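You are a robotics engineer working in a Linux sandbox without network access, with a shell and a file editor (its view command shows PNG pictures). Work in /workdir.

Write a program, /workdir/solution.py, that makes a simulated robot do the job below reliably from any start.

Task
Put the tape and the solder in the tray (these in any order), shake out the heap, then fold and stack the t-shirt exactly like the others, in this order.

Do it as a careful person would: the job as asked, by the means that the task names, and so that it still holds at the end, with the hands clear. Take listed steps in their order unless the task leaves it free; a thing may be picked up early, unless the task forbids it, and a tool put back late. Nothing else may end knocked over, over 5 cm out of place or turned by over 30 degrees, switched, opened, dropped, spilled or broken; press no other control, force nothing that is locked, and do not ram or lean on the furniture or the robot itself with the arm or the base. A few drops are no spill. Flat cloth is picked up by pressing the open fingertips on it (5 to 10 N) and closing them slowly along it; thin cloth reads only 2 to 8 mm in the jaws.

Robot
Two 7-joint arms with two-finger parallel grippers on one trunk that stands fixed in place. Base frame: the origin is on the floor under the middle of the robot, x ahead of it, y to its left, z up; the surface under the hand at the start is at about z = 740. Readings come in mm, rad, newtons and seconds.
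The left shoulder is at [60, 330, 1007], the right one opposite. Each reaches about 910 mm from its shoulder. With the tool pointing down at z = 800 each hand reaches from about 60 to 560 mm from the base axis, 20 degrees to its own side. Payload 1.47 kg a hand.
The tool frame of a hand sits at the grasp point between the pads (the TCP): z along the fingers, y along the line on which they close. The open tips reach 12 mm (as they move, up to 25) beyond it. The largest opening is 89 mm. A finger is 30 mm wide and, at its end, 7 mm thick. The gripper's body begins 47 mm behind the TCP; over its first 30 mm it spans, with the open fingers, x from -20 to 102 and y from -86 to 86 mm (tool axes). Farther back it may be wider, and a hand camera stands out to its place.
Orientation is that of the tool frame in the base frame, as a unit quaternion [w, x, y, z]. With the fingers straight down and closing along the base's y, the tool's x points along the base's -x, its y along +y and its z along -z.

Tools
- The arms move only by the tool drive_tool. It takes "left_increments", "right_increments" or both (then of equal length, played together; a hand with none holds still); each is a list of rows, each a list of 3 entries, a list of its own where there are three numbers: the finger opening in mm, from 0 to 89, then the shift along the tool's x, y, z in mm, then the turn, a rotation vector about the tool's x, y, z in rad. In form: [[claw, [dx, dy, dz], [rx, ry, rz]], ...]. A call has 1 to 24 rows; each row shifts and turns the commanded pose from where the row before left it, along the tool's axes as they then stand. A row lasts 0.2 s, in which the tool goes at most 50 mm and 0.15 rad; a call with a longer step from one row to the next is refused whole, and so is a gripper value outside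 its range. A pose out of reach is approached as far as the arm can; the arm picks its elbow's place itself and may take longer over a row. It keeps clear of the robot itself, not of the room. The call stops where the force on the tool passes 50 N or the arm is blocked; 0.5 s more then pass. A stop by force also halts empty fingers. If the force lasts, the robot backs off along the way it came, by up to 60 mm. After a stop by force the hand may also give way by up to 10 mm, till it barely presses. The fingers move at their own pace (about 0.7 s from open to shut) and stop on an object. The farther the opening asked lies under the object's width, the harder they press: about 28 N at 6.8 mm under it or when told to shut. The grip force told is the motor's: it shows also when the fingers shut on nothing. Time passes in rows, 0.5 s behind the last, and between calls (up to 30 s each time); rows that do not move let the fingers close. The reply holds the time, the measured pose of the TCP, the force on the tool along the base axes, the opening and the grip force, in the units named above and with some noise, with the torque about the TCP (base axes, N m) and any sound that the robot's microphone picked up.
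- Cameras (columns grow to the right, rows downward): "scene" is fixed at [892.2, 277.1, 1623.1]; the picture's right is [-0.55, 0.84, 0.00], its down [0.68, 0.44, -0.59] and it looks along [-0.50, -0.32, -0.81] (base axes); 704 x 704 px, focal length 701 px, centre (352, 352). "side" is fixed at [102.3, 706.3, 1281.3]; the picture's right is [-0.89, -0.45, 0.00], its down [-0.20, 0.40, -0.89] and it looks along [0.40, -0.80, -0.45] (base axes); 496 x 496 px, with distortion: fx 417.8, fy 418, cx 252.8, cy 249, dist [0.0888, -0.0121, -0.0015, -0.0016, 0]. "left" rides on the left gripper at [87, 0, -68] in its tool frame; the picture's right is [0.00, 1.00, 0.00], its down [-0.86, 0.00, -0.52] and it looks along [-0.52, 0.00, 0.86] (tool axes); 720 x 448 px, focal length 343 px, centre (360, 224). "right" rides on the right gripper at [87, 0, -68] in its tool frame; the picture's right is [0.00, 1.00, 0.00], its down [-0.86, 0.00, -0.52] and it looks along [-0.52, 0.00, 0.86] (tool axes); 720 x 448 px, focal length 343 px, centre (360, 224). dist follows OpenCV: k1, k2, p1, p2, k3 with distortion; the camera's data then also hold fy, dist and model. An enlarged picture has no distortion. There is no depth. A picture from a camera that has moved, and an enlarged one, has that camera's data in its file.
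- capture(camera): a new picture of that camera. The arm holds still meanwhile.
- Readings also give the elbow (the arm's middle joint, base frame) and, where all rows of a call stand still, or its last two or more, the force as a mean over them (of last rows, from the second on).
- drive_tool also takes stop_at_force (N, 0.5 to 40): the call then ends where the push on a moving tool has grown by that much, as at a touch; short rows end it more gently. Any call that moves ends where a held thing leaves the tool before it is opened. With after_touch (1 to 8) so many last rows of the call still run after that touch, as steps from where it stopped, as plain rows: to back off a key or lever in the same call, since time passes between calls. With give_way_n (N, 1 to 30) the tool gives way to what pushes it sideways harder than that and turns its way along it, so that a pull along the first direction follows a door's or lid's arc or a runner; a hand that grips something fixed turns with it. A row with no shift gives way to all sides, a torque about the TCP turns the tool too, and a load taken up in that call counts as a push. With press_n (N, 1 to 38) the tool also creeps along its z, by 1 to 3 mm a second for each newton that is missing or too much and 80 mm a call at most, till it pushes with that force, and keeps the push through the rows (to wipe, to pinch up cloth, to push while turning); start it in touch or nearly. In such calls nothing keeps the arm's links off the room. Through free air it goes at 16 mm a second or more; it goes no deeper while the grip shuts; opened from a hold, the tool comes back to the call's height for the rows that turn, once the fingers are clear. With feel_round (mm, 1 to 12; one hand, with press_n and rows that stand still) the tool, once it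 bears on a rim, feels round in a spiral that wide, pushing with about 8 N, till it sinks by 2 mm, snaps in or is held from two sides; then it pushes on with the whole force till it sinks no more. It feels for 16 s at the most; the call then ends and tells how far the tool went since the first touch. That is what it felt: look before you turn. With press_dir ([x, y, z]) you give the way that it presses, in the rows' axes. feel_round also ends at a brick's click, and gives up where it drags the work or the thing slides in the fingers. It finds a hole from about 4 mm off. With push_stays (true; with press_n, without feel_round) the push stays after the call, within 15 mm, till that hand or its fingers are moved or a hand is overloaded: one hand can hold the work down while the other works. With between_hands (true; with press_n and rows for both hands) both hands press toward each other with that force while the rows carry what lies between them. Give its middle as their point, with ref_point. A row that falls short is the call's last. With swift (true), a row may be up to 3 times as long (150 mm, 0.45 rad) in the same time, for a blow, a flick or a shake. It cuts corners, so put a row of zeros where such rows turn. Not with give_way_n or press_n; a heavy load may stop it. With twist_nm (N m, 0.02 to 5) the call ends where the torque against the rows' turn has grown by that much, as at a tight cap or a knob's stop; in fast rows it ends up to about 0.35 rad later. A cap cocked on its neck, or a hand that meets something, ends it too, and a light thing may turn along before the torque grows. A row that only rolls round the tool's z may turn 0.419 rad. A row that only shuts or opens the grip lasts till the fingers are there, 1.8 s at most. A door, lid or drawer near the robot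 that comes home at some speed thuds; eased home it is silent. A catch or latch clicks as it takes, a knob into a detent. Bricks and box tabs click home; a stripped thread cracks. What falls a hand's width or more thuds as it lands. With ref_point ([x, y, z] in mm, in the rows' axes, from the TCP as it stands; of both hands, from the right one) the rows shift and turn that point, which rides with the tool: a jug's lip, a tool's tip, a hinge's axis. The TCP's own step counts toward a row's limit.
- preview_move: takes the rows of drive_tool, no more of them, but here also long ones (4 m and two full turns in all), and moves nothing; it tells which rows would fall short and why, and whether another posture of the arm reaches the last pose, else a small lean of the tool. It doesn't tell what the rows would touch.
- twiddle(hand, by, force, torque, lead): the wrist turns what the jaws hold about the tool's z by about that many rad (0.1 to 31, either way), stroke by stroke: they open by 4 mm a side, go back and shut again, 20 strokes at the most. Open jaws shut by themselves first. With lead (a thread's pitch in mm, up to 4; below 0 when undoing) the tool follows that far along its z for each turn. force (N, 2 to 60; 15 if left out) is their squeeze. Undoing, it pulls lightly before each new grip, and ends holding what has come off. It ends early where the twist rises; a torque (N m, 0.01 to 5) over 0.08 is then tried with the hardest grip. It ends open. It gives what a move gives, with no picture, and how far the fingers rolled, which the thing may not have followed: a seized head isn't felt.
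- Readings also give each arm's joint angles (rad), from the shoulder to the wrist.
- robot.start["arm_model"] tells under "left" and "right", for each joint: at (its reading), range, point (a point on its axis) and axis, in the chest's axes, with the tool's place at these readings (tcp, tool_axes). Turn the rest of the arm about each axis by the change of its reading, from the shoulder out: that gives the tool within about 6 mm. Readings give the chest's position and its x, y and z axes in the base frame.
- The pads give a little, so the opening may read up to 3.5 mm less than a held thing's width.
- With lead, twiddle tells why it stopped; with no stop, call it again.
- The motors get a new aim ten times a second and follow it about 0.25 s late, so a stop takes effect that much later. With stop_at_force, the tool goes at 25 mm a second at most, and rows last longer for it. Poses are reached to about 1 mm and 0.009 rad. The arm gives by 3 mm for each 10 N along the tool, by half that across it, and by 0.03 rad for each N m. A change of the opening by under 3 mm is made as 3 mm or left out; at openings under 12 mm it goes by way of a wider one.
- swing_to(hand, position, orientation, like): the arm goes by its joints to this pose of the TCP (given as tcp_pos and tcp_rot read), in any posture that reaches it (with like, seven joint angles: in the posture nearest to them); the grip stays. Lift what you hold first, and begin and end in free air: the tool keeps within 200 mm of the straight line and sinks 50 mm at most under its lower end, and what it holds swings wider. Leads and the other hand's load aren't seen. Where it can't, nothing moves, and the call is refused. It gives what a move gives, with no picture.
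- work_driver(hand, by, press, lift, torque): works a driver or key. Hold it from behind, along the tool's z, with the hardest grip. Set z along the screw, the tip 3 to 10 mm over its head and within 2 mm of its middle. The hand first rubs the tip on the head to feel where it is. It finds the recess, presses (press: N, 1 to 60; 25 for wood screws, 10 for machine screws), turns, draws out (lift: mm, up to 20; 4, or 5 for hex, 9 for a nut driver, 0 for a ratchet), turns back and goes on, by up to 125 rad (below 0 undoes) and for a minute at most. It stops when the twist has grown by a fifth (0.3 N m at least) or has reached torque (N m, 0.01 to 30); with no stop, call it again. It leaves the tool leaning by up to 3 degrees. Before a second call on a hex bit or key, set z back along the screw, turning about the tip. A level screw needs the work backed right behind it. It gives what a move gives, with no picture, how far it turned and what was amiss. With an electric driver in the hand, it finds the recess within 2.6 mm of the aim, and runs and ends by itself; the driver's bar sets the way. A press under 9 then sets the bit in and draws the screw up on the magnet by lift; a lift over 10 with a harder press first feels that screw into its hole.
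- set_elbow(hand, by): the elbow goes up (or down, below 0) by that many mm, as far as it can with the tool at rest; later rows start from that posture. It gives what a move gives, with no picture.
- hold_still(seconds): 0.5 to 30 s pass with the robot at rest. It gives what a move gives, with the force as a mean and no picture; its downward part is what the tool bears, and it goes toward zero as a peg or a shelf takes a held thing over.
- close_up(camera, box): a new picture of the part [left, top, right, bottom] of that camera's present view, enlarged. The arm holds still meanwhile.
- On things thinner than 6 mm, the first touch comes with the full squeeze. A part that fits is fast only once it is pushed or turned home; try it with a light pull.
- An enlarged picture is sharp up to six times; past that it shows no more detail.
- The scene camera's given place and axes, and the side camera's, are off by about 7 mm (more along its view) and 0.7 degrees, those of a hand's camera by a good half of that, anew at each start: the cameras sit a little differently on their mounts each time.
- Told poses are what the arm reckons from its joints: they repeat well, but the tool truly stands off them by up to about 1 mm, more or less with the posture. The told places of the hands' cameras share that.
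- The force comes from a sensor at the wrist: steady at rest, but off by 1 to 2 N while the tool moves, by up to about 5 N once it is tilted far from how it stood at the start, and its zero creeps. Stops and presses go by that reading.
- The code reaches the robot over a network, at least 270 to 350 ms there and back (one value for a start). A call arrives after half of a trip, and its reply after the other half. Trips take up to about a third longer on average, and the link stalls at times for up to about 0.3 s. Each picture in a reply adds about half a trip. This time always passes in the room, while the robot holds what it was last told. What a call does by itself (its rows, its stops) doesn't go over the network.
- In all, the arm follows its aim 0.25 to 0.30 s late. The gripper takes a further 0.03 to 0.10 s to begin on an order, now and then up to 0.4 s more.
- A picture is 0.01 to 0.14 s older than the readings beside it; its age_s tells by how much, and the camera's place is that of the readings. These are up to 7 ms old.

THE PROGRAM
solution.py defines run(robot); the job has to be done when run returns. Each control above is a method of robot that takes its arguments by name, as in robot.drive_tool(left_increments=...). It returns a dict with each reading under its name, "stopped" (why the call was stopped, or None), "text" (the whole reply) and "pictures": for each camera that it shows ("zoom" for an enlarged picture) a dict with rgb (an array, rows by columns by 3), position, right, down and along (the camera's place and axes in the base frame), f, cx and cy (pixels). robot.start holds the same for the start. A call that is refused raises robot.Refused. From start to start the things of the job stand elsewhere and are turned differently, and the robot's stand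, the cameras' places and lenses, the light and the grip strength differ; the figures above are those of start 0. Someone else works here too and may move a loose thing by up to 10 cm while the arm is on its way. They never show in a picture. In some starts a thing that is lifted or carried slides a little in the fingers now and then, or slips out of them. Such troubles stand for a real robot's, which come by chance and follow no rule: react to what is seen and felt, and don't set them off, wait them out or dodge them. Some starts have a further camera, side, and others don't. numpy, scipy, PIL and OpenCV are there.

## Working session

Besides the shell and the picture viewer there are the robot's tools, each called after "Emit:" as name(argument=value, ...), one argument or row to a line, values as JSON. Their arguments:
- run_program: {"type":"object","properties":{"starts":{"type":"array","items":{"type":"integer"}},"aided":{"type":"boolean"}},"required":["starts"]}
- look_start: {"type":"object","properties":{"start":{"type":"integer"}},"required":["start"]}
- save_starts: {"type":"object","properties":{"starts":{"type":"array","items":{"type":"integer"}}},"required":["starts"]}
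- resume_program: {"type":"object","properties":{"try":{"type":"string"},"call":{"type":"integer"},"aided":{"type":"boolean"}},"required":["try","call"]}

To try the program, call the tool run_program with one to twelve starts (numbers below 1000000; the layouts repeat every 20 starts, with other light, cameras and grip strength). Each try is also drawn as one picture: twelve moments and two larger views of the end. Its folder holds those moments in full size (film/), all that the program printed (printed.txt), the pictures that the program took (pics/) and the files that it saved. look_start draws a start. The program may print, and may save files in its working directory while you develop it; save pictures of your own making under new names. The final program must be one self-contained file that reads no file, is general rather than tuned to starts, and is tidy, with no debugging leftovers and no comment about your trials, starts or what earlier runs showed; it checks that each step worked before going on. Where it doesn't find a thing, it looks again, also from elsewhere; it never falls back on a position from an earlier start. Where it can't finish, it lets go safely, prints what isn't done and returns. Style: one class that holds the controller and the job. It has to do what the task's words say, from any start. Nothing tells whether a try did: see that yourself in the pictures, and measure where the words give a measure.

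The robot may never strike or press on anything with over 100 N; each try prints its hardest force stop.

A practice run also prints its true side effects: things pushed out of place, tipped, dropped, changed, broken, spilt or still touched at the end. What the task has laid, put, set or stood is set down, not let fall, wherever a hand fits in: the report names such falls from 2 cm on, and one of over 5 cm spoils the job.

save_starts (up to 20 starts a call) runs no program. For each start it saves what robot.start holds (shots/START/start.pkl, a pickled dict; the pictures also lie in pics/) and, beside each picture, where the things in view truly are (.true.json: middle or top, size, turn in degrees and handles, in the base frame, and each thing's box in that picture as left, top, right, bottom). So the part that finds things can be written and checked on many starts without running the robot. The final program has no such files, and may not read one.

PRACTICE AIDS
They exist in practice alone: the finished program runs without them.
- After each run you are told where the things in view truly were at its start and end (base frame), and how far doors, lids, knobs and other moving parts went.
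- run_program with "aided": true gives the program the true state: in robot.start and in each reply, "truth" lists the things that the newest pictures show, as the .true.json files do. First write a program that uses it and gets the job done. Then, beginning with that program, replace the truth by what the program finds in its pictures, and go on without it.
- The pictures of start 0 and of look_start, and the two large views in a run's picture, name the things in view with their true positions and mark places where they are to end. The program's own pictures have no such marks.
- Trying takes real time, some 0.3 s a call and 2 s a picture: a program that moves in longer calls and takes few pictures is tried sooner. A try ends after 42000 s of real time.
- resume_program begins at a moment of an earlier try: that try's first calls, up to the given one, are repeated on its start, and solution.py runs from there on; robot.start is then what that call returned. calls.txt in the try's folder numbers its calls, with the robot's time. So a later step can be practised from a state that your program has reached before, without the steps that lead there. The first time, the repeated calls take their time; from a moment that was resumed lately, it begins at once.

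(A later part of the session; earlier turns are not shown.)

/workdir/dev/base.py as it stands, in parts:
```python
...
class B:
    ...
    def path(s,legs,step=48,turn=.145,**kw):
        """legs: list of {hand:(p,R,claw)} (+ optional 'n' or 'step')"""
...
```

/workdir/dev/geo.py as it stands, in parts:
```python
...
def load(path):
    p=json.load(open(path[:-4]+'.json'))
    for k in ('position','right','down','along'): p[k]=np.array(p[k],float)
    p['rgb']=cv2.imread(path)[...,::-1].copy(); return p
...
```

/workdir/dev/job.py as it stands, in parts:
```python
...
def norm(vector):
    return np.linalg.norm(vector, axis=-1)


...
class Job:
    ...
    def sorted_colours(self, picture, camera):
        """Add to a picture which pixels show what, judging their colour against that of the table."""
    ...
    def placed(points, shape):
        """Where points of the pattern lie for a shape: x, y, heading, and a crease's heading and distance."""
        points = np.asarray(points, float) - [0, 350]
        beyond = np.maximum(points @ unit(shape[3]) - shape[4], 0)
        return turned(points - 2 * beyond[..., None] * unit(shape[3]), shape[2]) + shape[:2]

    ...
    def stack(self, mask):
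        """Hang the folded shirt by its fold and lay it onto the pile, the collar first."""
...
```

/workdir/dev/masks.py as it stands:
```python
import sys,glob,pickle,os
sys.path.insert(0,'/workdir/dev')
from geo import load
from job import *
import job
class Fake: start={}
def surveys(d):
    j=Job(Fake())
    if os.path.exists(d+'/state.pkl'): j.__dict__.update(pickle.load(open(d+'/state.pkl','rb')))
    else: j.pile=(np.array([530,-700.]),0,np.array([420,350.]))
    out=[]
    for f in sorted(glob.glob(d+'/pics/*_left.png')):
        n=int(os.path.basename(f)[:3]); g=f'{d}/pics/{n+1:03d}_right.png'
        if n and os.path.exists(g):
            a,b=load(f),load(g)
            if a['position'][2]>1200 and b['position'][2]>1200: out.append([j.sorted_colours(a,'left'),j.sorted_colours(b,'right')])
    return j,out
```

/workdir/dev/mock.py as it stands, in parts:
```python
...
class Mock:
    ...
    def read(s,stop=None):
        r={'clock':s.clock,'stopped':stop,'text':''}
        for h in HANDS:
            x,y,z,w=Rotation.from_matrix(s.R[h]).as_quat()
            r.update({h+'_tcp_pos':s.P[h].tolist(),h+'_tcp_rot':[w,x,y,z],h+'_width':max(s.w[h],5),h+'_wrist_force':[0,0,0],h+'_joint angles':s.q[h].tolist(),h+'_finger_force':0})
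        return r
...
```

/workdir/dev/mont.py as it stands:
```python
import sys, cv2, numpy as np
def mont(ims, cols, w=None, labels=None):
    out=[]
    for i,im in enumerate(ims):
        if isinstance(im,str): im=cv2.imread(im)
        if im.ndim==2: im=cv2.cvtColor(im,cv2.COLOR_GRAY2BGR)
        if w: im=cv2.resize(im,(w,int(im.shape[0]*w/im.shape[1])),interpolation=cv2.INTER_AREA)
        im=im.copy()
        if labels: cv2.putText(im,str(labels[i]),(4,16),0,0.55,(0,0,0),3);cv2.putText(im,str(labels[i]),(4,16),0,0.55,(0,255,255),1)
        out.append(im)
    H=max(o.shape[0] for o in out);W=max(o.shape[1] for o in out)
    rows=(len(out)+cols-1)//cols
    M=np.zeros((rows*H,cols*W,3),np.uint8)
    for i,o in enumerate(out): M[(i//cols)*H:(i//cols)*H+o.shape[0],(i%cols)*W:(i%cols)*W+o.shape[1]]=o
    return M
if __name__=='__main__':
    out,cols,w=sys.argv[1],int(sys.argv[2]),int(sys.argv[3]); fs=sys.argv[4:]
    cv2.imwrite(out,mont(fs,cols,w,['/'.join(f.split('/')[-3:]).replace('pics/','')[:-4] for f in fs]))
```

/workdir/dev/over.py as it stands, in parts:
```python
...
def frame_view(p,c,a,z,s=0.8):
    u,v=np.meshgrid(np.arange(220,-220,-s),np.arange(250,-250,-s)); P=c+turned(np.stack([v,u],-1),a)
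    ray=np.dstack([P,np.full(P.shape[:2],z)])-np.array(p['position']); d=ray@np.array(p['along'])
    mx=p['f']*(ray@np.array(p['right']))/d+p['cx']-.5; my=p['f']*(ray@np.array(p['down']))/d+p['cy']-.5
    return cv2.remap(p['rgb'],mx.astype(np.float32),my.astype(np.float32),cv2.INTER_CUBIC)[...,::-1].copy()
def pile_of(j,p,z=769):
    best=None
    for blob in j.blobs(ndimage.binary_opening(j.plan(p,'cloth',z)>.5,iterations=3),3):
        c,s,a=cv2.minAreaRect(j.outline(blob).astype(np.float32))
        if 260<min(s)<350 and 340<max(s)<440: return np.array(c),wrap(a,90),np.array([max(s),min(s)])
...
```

```bash
cd /workdir; sed -n 1,52p runs/033_start14/log.txt | grep -v capture | cut -c1-215 | sed 's/the force on the tool changed by as much as was a/F/'; ls runs/033_start8/pics | grep left.png | tail -16 | tr '\n' ' '; ls runs/033_start14/pics | grep png | head -24 | tr '\n' ' '
```

```text
start 11:32:30
1 prepare/swing 0 r2(+2) c4.2  l[480,301,1080] w88.8 F[0,0,0] q[0.4,-0.5,-0.2,2.4,-0.2,0.9,0.3] 
2 prepare/swing 0 r4(+2) c7.9  r[450,-200,1100] w88.8 F[0,0,0] q[0.3,-0.6,0.0,2.3,0.0,0.9,-0.0] 
3 prepare/stow 2 r5(+1) c9.1  r[400,-200,1119] w88.8 F[0,0,0] q[0.3,-0.7,0.1,2.4,-0.0,1.1,0.2] 
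     {'top_z': 900.0, 'own_corners': [[556, -192, 742], [605, -210, 741], [553, -300, 753], [573, -267, 744]], 'lies_open': 0.12, 'neck': [675, -217, 833]}
6 stow/carry 8 r9(+2) c13.4  r[475,86,942] w88.8 F[0,0,0] q[0.5,0.4,0.3,1.6,-0.1,1.2,-0.3] 
8 stow/carry 8 r11(+2) c17.1  r[336,-38,830] w88.8 F[0,0,0] q[0.4,0.0,0.4,2.5,-0.0,0.7,-0.4] 
10 stow/carry 1 r13(+1) c19.1  r[337,-42,786] w78.0 F[0,0,0] q[0.4,0.1,0.4,2.5,-0.1,0.5,-0.3] 
11 stow/carry 3 r14(+1) c20.8  r[337,-41,766] w78.0 F[0,0,0] q[0.5,0.2,0.3,2.5,-0.1,0.5,-0.3] 
12 stow/carry 1 r15(+2) c22.8  r[337,-41,766] w52.4 F[0,0,0] q[0.5,0.2,0.3,2.5,-0.1,0.5,-0.3] 
13 stow/carry 6 r18(+2) c24.8  r[482,100,812] w52.4 F[0,0,0] q[0.6,0.6,0.3,1.6,-0.2,0.9,-0.2] 
14 stow/carry 5 r21(+3) c27.8 stopped in row 5 (right hand): F r[481,101,770] w52.4 F[0,0,0] q[0.6,0.7,0.3,1.6,-0.3,0.8,-0.2] 
15 stow/carry 1 r22(+1) c29.1  r[481,101,770] w62.8 F[0,0,0] q[0.6,0.7,0.3,1.6,-0.3,0.8,-0.2] 
16 prepare/stow 4 r23(+1) c30.7  r[481,100,959] w72.5 F[0,0,-1] q[0.5,0.5,0.3,1.4,-0.2,1.2,-0.3] 
17 prepare/stow 8 r24(+1) c33.1  r[399,-200,1120] w88.8 F[0,0,0] q[0.2,-0.7,0.1,2.4,0.0,1.1,0.2] 
20 prepare/stow 1 r26(+1) c35.2  r[401,-199,1120] w88.8 F[0,0,0] q[0.2,-0.7,0.1,2.4,0.0,1.1,0.2] 
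23 stow/carry 8 r29(+2) c39.4  r[473,86,941] w88.8 F[0,0,0] q[0.5,0.4,0.4,1.6,-0.2,1.2,-0.3] 
25 stow/carry 15 r32(+2) c44.5  r[399,-422,830] w88.8 F[0,0,0] q[-0.0,-0.2,-0.2,2.7,-0.1,0.6,-1.4] 
27 stow/carry 1 r33(+1) c46.6  r[402,-420,793] w63.6 F[0,0,0] q[-0.0,-0.0,-0.2,2.7,-0.0,0.5,-1.4] 
28 stow/carry 3 r34(+1) c48.5  r[402,-419,767] w63.6 F[0,0,0] q[-0.0,0.1,-0.2,2.7,0.0,0.4,-1.4] 
29 stow/carry 1 r35(+1) c49.9  r[402,-419,768] w38.9 F[0,0,0] q[-0.0,0.1,-0.2,2.7,0.0,0.4,-1.4] 
30 stow/carry 11 r38(+3) c53.0 stopped in row 11 (right hand): the held thing left the tool; the commanded pose r[474,47,814] w31.6 F[0,0,0] q[0.6,0.5,0.2,1.8,-0.1,0.8,-0.3] 
## solder: stopped in row 11 (right hand): the held thing left the tool; the commanded pose is now the measured one
31 prepare/stow 4 r38(+1) c54.6  r[473,46,960] w41.5 F[0,0,0] q[0.5,0.3,0.2,1.7,-0.1,1.2,-0.4] 
32 prepare/stow 8 r40(+1) c57.0  r[400,-200,1120] w88.3 F[0,0,0] q[0.3,-0.7,0.1,2.4,-0.0,1.1,0.2] 
35 stow/carry 8 r42(+2) c61.3  r[476,85,940] w88.3 F[0,0,0] q[0.5,0.4,0.3,1.6,-0.1,1.2,-0.3] 
37 stow/carry 7 r45(+2) c64.8  r[497,-43,829] w88.3 F[0,0,0] q[0.4,0.4,0.2,2.0,-0.1,0.8,-0.5] 
39 stow/carry 1 r46(+1) c66.9  r[500,-38,793] w63.6 F[0,0,0] q[0.4,0.4,0.2,2.0,-0.1,0.7,-0.5] 
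40 stow/carry 3 r47(+1) c68.8  r[500,-38,767] w63.6 F[0,0,0] q[0.4,0.5,0.2,2.0,-0.1,0.7,-0.5] 
41 stow/carry 1 r48(+1) c70.4  r[500,-38,768] w39.1 F[0,0,0] q[0.4,0.5,0.2,2.0,-0.1,0.7,-0.5] 
42 stow/carry 3 r49(+1) c72.0  r[474,47,814] w39.1 F[0,0,-1] q[0.5,0.5,0.2,1.8,-0.1,0.8,-0.3] 
43 stow/carry 5 r51(+2) c74.1 stopped in row 4 (right hand): F r[473,46,790] w39.1 F[0,0,1] q[0.5,0.5,0.2,1.9,-0.2,0.8,-0.3] 
44 stow/carry 4 r53(+2) c76.5  r[423,-40,814] w39.1 F[0,0,-1] q[0.4,0.2,0.2,2.3,-0.1,0.7,-0.4] 
45 stow/carry 5 r56(+3) c80.0  r[423,-41,768] w39.1 F[-1,0,2] q[0.4,0.3,0.2,2.3,-0.1,0.6,-0.4] 
46 stow/carry 1 r56(+1) c81.2  r[423,-41,766] w49.2 F[0,0,0] q[0.4,0.3,0.2,2.3,-0.1,0.5,-0.4] 
47 prepare/stow 5 r57(+1) c83.0  r[422,-41,960] w59.2 F[0,-1,0] q[0.4,-0.0,0.3,2.1,0.0,1.1,-0.5] 
48 prepare/stow 8 r59(+1) c85.6  r[400,-199,1119] w88.8 F[0,0,0] q[0.2,-0.7,0.2,2.4,0.1,1.1,0.1] 
215_left.png 221_left.png 224_left.png 228_left.png 230_left.png 232_left.png 236_left.png 239_left.png 241_left.png 245_left.png 247_left.png 249_left.png 256_left.png 258_left.png 260_left.png 262_left.png 000_left.png 000_right.png 000_scene.png 000_side.png 005_right.png 006_right.png 009_right.png 011_right.png 023_right.png 024_right.png 026_right.png 027_right.png 030_right.png 033_right.png 042_right.png 043_right.png 045_right.png 048_right.png 062_right.png 063_right.png 066_right.png 068_right.png 082_right.png 084_right.png 
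```

```bash
cd /workdir; python3 dev/mont.py view/s.png 3 540 runs/033_start14/pics/{030,042,045,066}_right.png runs/033_start8/pics/{230,249}_left.png; grep -n "left the tool" runs/033*/log.txt | grep carry | cut -c1-200
```

```text
runs/033_start12/log.txt:36:34 stow/carry 10 r39(+1) c59.1 stopped in row 5 (right hand): the held thing left the tool; the commanded pose  r[385,-196,814] w32.0 F[0,0,0] q[0.4,-0.1,-0.0,2.7,-0.0,0.6,
runs/033_start14/log.txt:32:30 stow/carry 11 r38(+3) c53.0 stopped in row 11 (right hand): the held thing left the tool; the commanded pose r[474,47,814] w31.6 F[0,0,0] q[0.6,0.5,0.2,1.8,-0.1,0.8,-0.3
runs/033_start19/log.txt:15:13 stow/carry 6 r16(+1) c24.0 stopped in row 5 (right hand): the held thing left the tool; the commanded pose  r[417,67,812] w46.4 F[0,0,0] q[0.6,0.4,0.2,2.0,-0.1,0.8,-0.8]
runs/033_start19/log.txt:45:42 stow/carry 13 r50(+2) c76.0 stopped in row 11 (right hand): the held thing left the tool; the commanded pose r[435,-36,815] w32.4 F[0,0,0] q[0.6,0.3,0.1,2.2,-0.0,0.7,-1.
```

View /workdir/view/s.png

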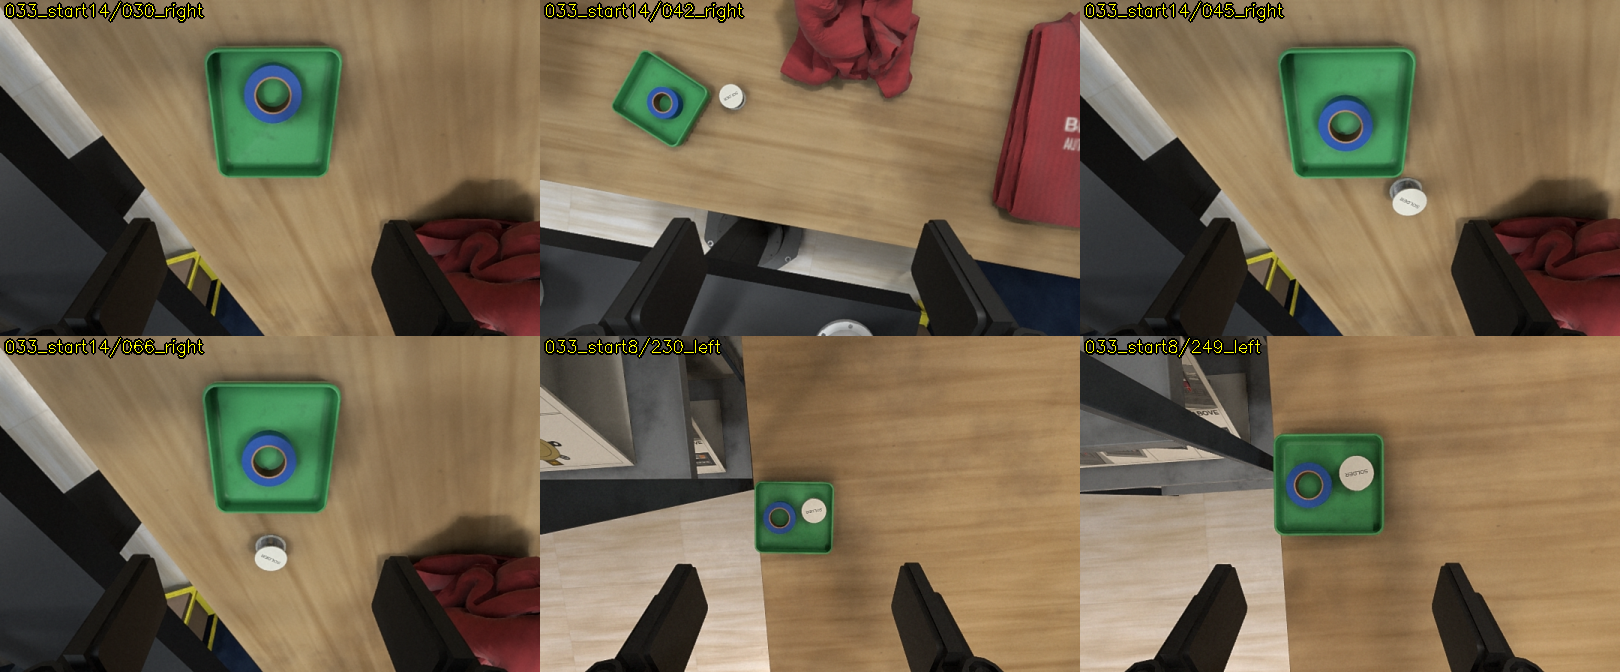

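```bash
cd /workdir; cat > dev/overall.py <<'E'
"""overall.py batch: overlays of every stacked shirt of a batch on its pile's nominal box, with the state before stacking"""
import sys; sys.path.insert(0,'/workdir/dev')
from over import *
import re,os
def pairs(d):
    fs=sorted(glob.glob(d+'/pics/*_right.png')); j=Job(Fake()); near=[]
    for f in fs:
        p=load(f)
        if abs(p['position'][2]-1313)<8 and -470<p['position'][1]<-280: near.append(f)
    return near[:2] if len(near)>=2 else None
ims=[];labs=[]
for d in sorted(sum((glob.glob('runs/'+b+'*') for b in sys.argv[2:]),[])):
    pr=pairs(d)
    if not pr: continue
    j=Job(Fake()); p0,p1=(j.sorted_colours(load(f),'right') for f in pr); got=pile_of(j,p0)
    if got is None: continue
    c,a,sz=got; im=frame_view(p1,c,a,790); im=np.clip((im/255.)**1.15*330,0,255).astype(np.uint8)
    for m,col in ((0,(255,255,0)),(25,(0,255,255)),(-25,(255,128,0))):
        h=np.array([186,143])+m; cv2.rectangle(im,(int((220-h[1])/.8),int((250-h[0])/.8)),(int((220+h[1])/.8),int((250+h[0])/.8)),col,1)
    ims.append(im[20:-20,30:-30]); labs.append(d[5:])
cv2.imwrite(sys.argv[1],mont(ims,4,400,labs))
E
python3 dev/overall.py view/o.png 033
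```

```text
(no output)
```

View /workdir/view/o.png

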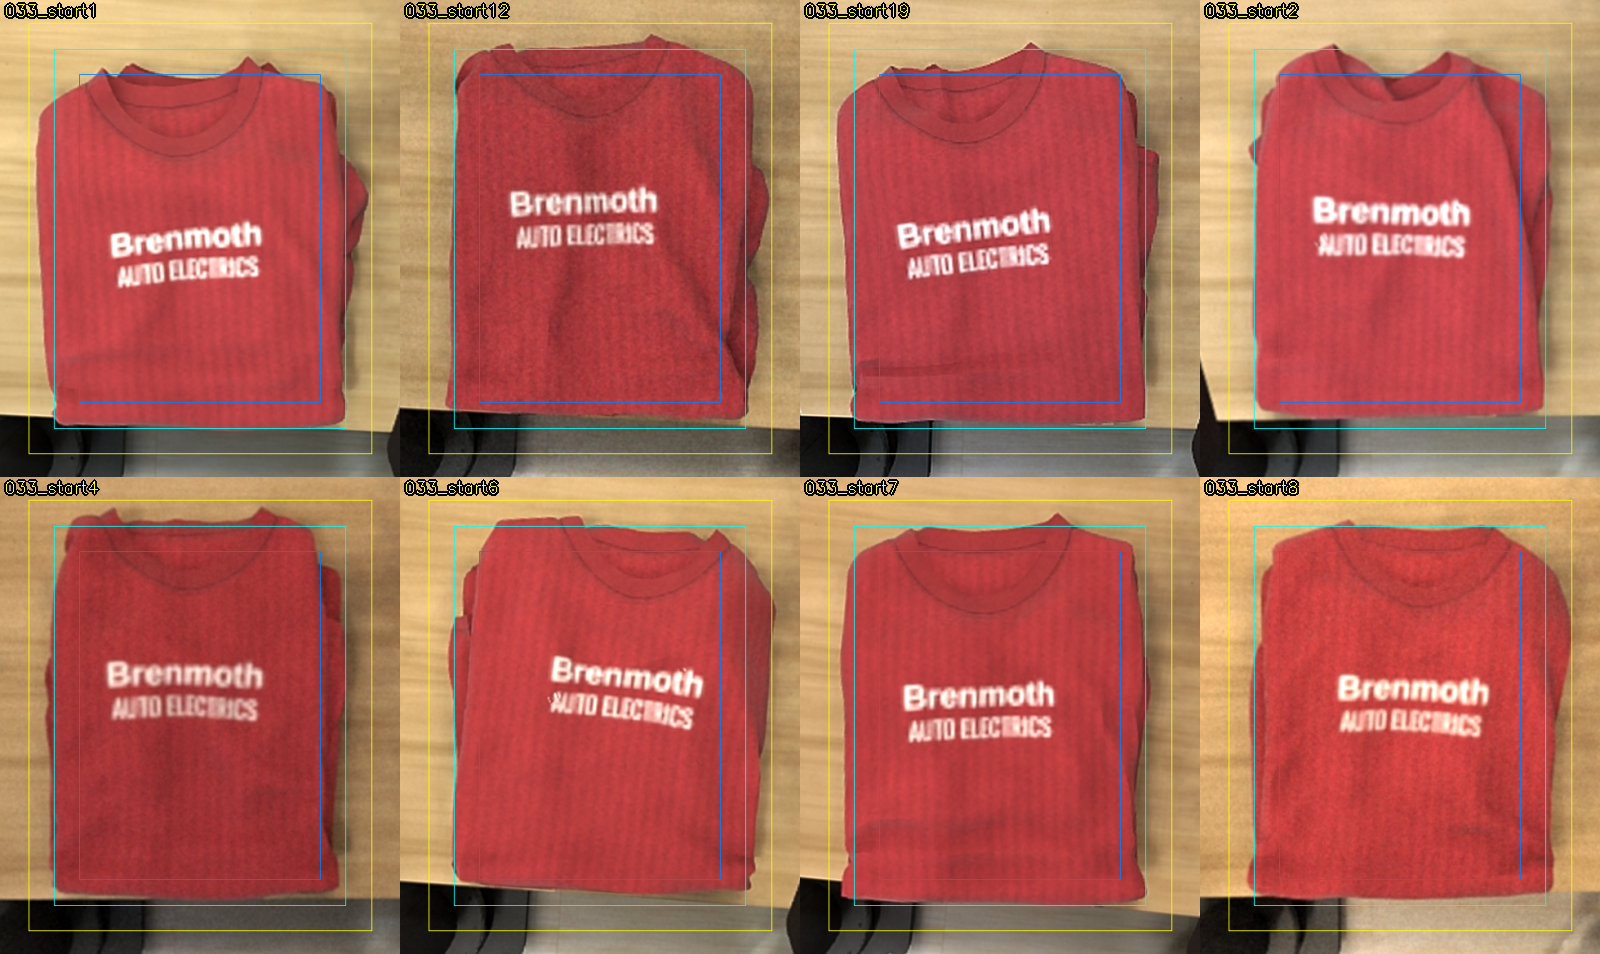

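```bash
cd /workdir; cat > dev/stages.py <<'E'
"""stages.py out run... : flat / sides folded / hem folded, in the shirt's own axes"""
import sys,re; sys.path.insert(0,'/workdir/dev')
from dataset import *
from mont import mont
def view(j,pics,shape,z):
    u,v=np.meshgrid(np.arange(230,-230,-1.25),np.arange(-30,720,1.25)); P=j.placed(np.stack([u,v],-1),shape)
    acc=0;W=0
    for p in pics:
        eye=np.array(p['position']); ray=np.dstack([P,np.full(P.shape[:2],z)])-eye; d=ray@np.array(p['along'])
        mx=(p['f']*(ray@np.array(p['right']))/d+p['cx']-.5).astype(np.float32); my=(p['f']*(ray@np.array(p['down']))/d+p['cy']-.5).astype(np.float32)
        ok=cv2.remap((p['cloth']|p['table']|p['letters']).astype(np.float32),mx,my,cv2.INTER_LINEAR)+1e-3
        w=ok**3/(1+(norm(P-eye[:2])/(eye[2]-TABLE))**2)**12; acc=acc+cv2.remap(p['rgb'],mx,my,cv2.INTER_CUBIC)*w[...,None]; W=W+w
    im=np.clip(((acc/W[...,None])/255.)**1.2*380,0,255).astype(np.uint8)[...,::-1].copy()
    for a in (-143,0,143): cv2.line(im,(int((230-a)/1.25),0),(int((230-a)/1.25),700),(255,255,0),1)
    return im
if __name__=='__main__':
    ims=[];labs=[]
    for run in sys.argv[3:]:
        L=open(f'runs/{run}/log.txt').read(); shape=np.array(eval(re.findall(r'flat (\[.*\])',L)[-1]))
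        j,S=surveys('runs/'+run); n=1 if 'overhang' in L else 0
        st={'f':(-4,744),'l':(-3,750),'s':(-2,752),'h':(-1,765)}
        for c in sys.argv[2]:
            ims.append(view(j,S[st[c][0]-n],shape,st[c][1])); labs.append(run[9:]+c+' %.1f'%shape[2])
    cv2.imwrite(sys.argv[1],mont(ims,min(8,len(ims)),200 if len(ims)>5 else None,labs))
E
python3 dev/stages.py view/s.png sh 033_start{1,19,6,8,12,2,4,7,0,3,16} 032_start15
```

```text
(no output)
```

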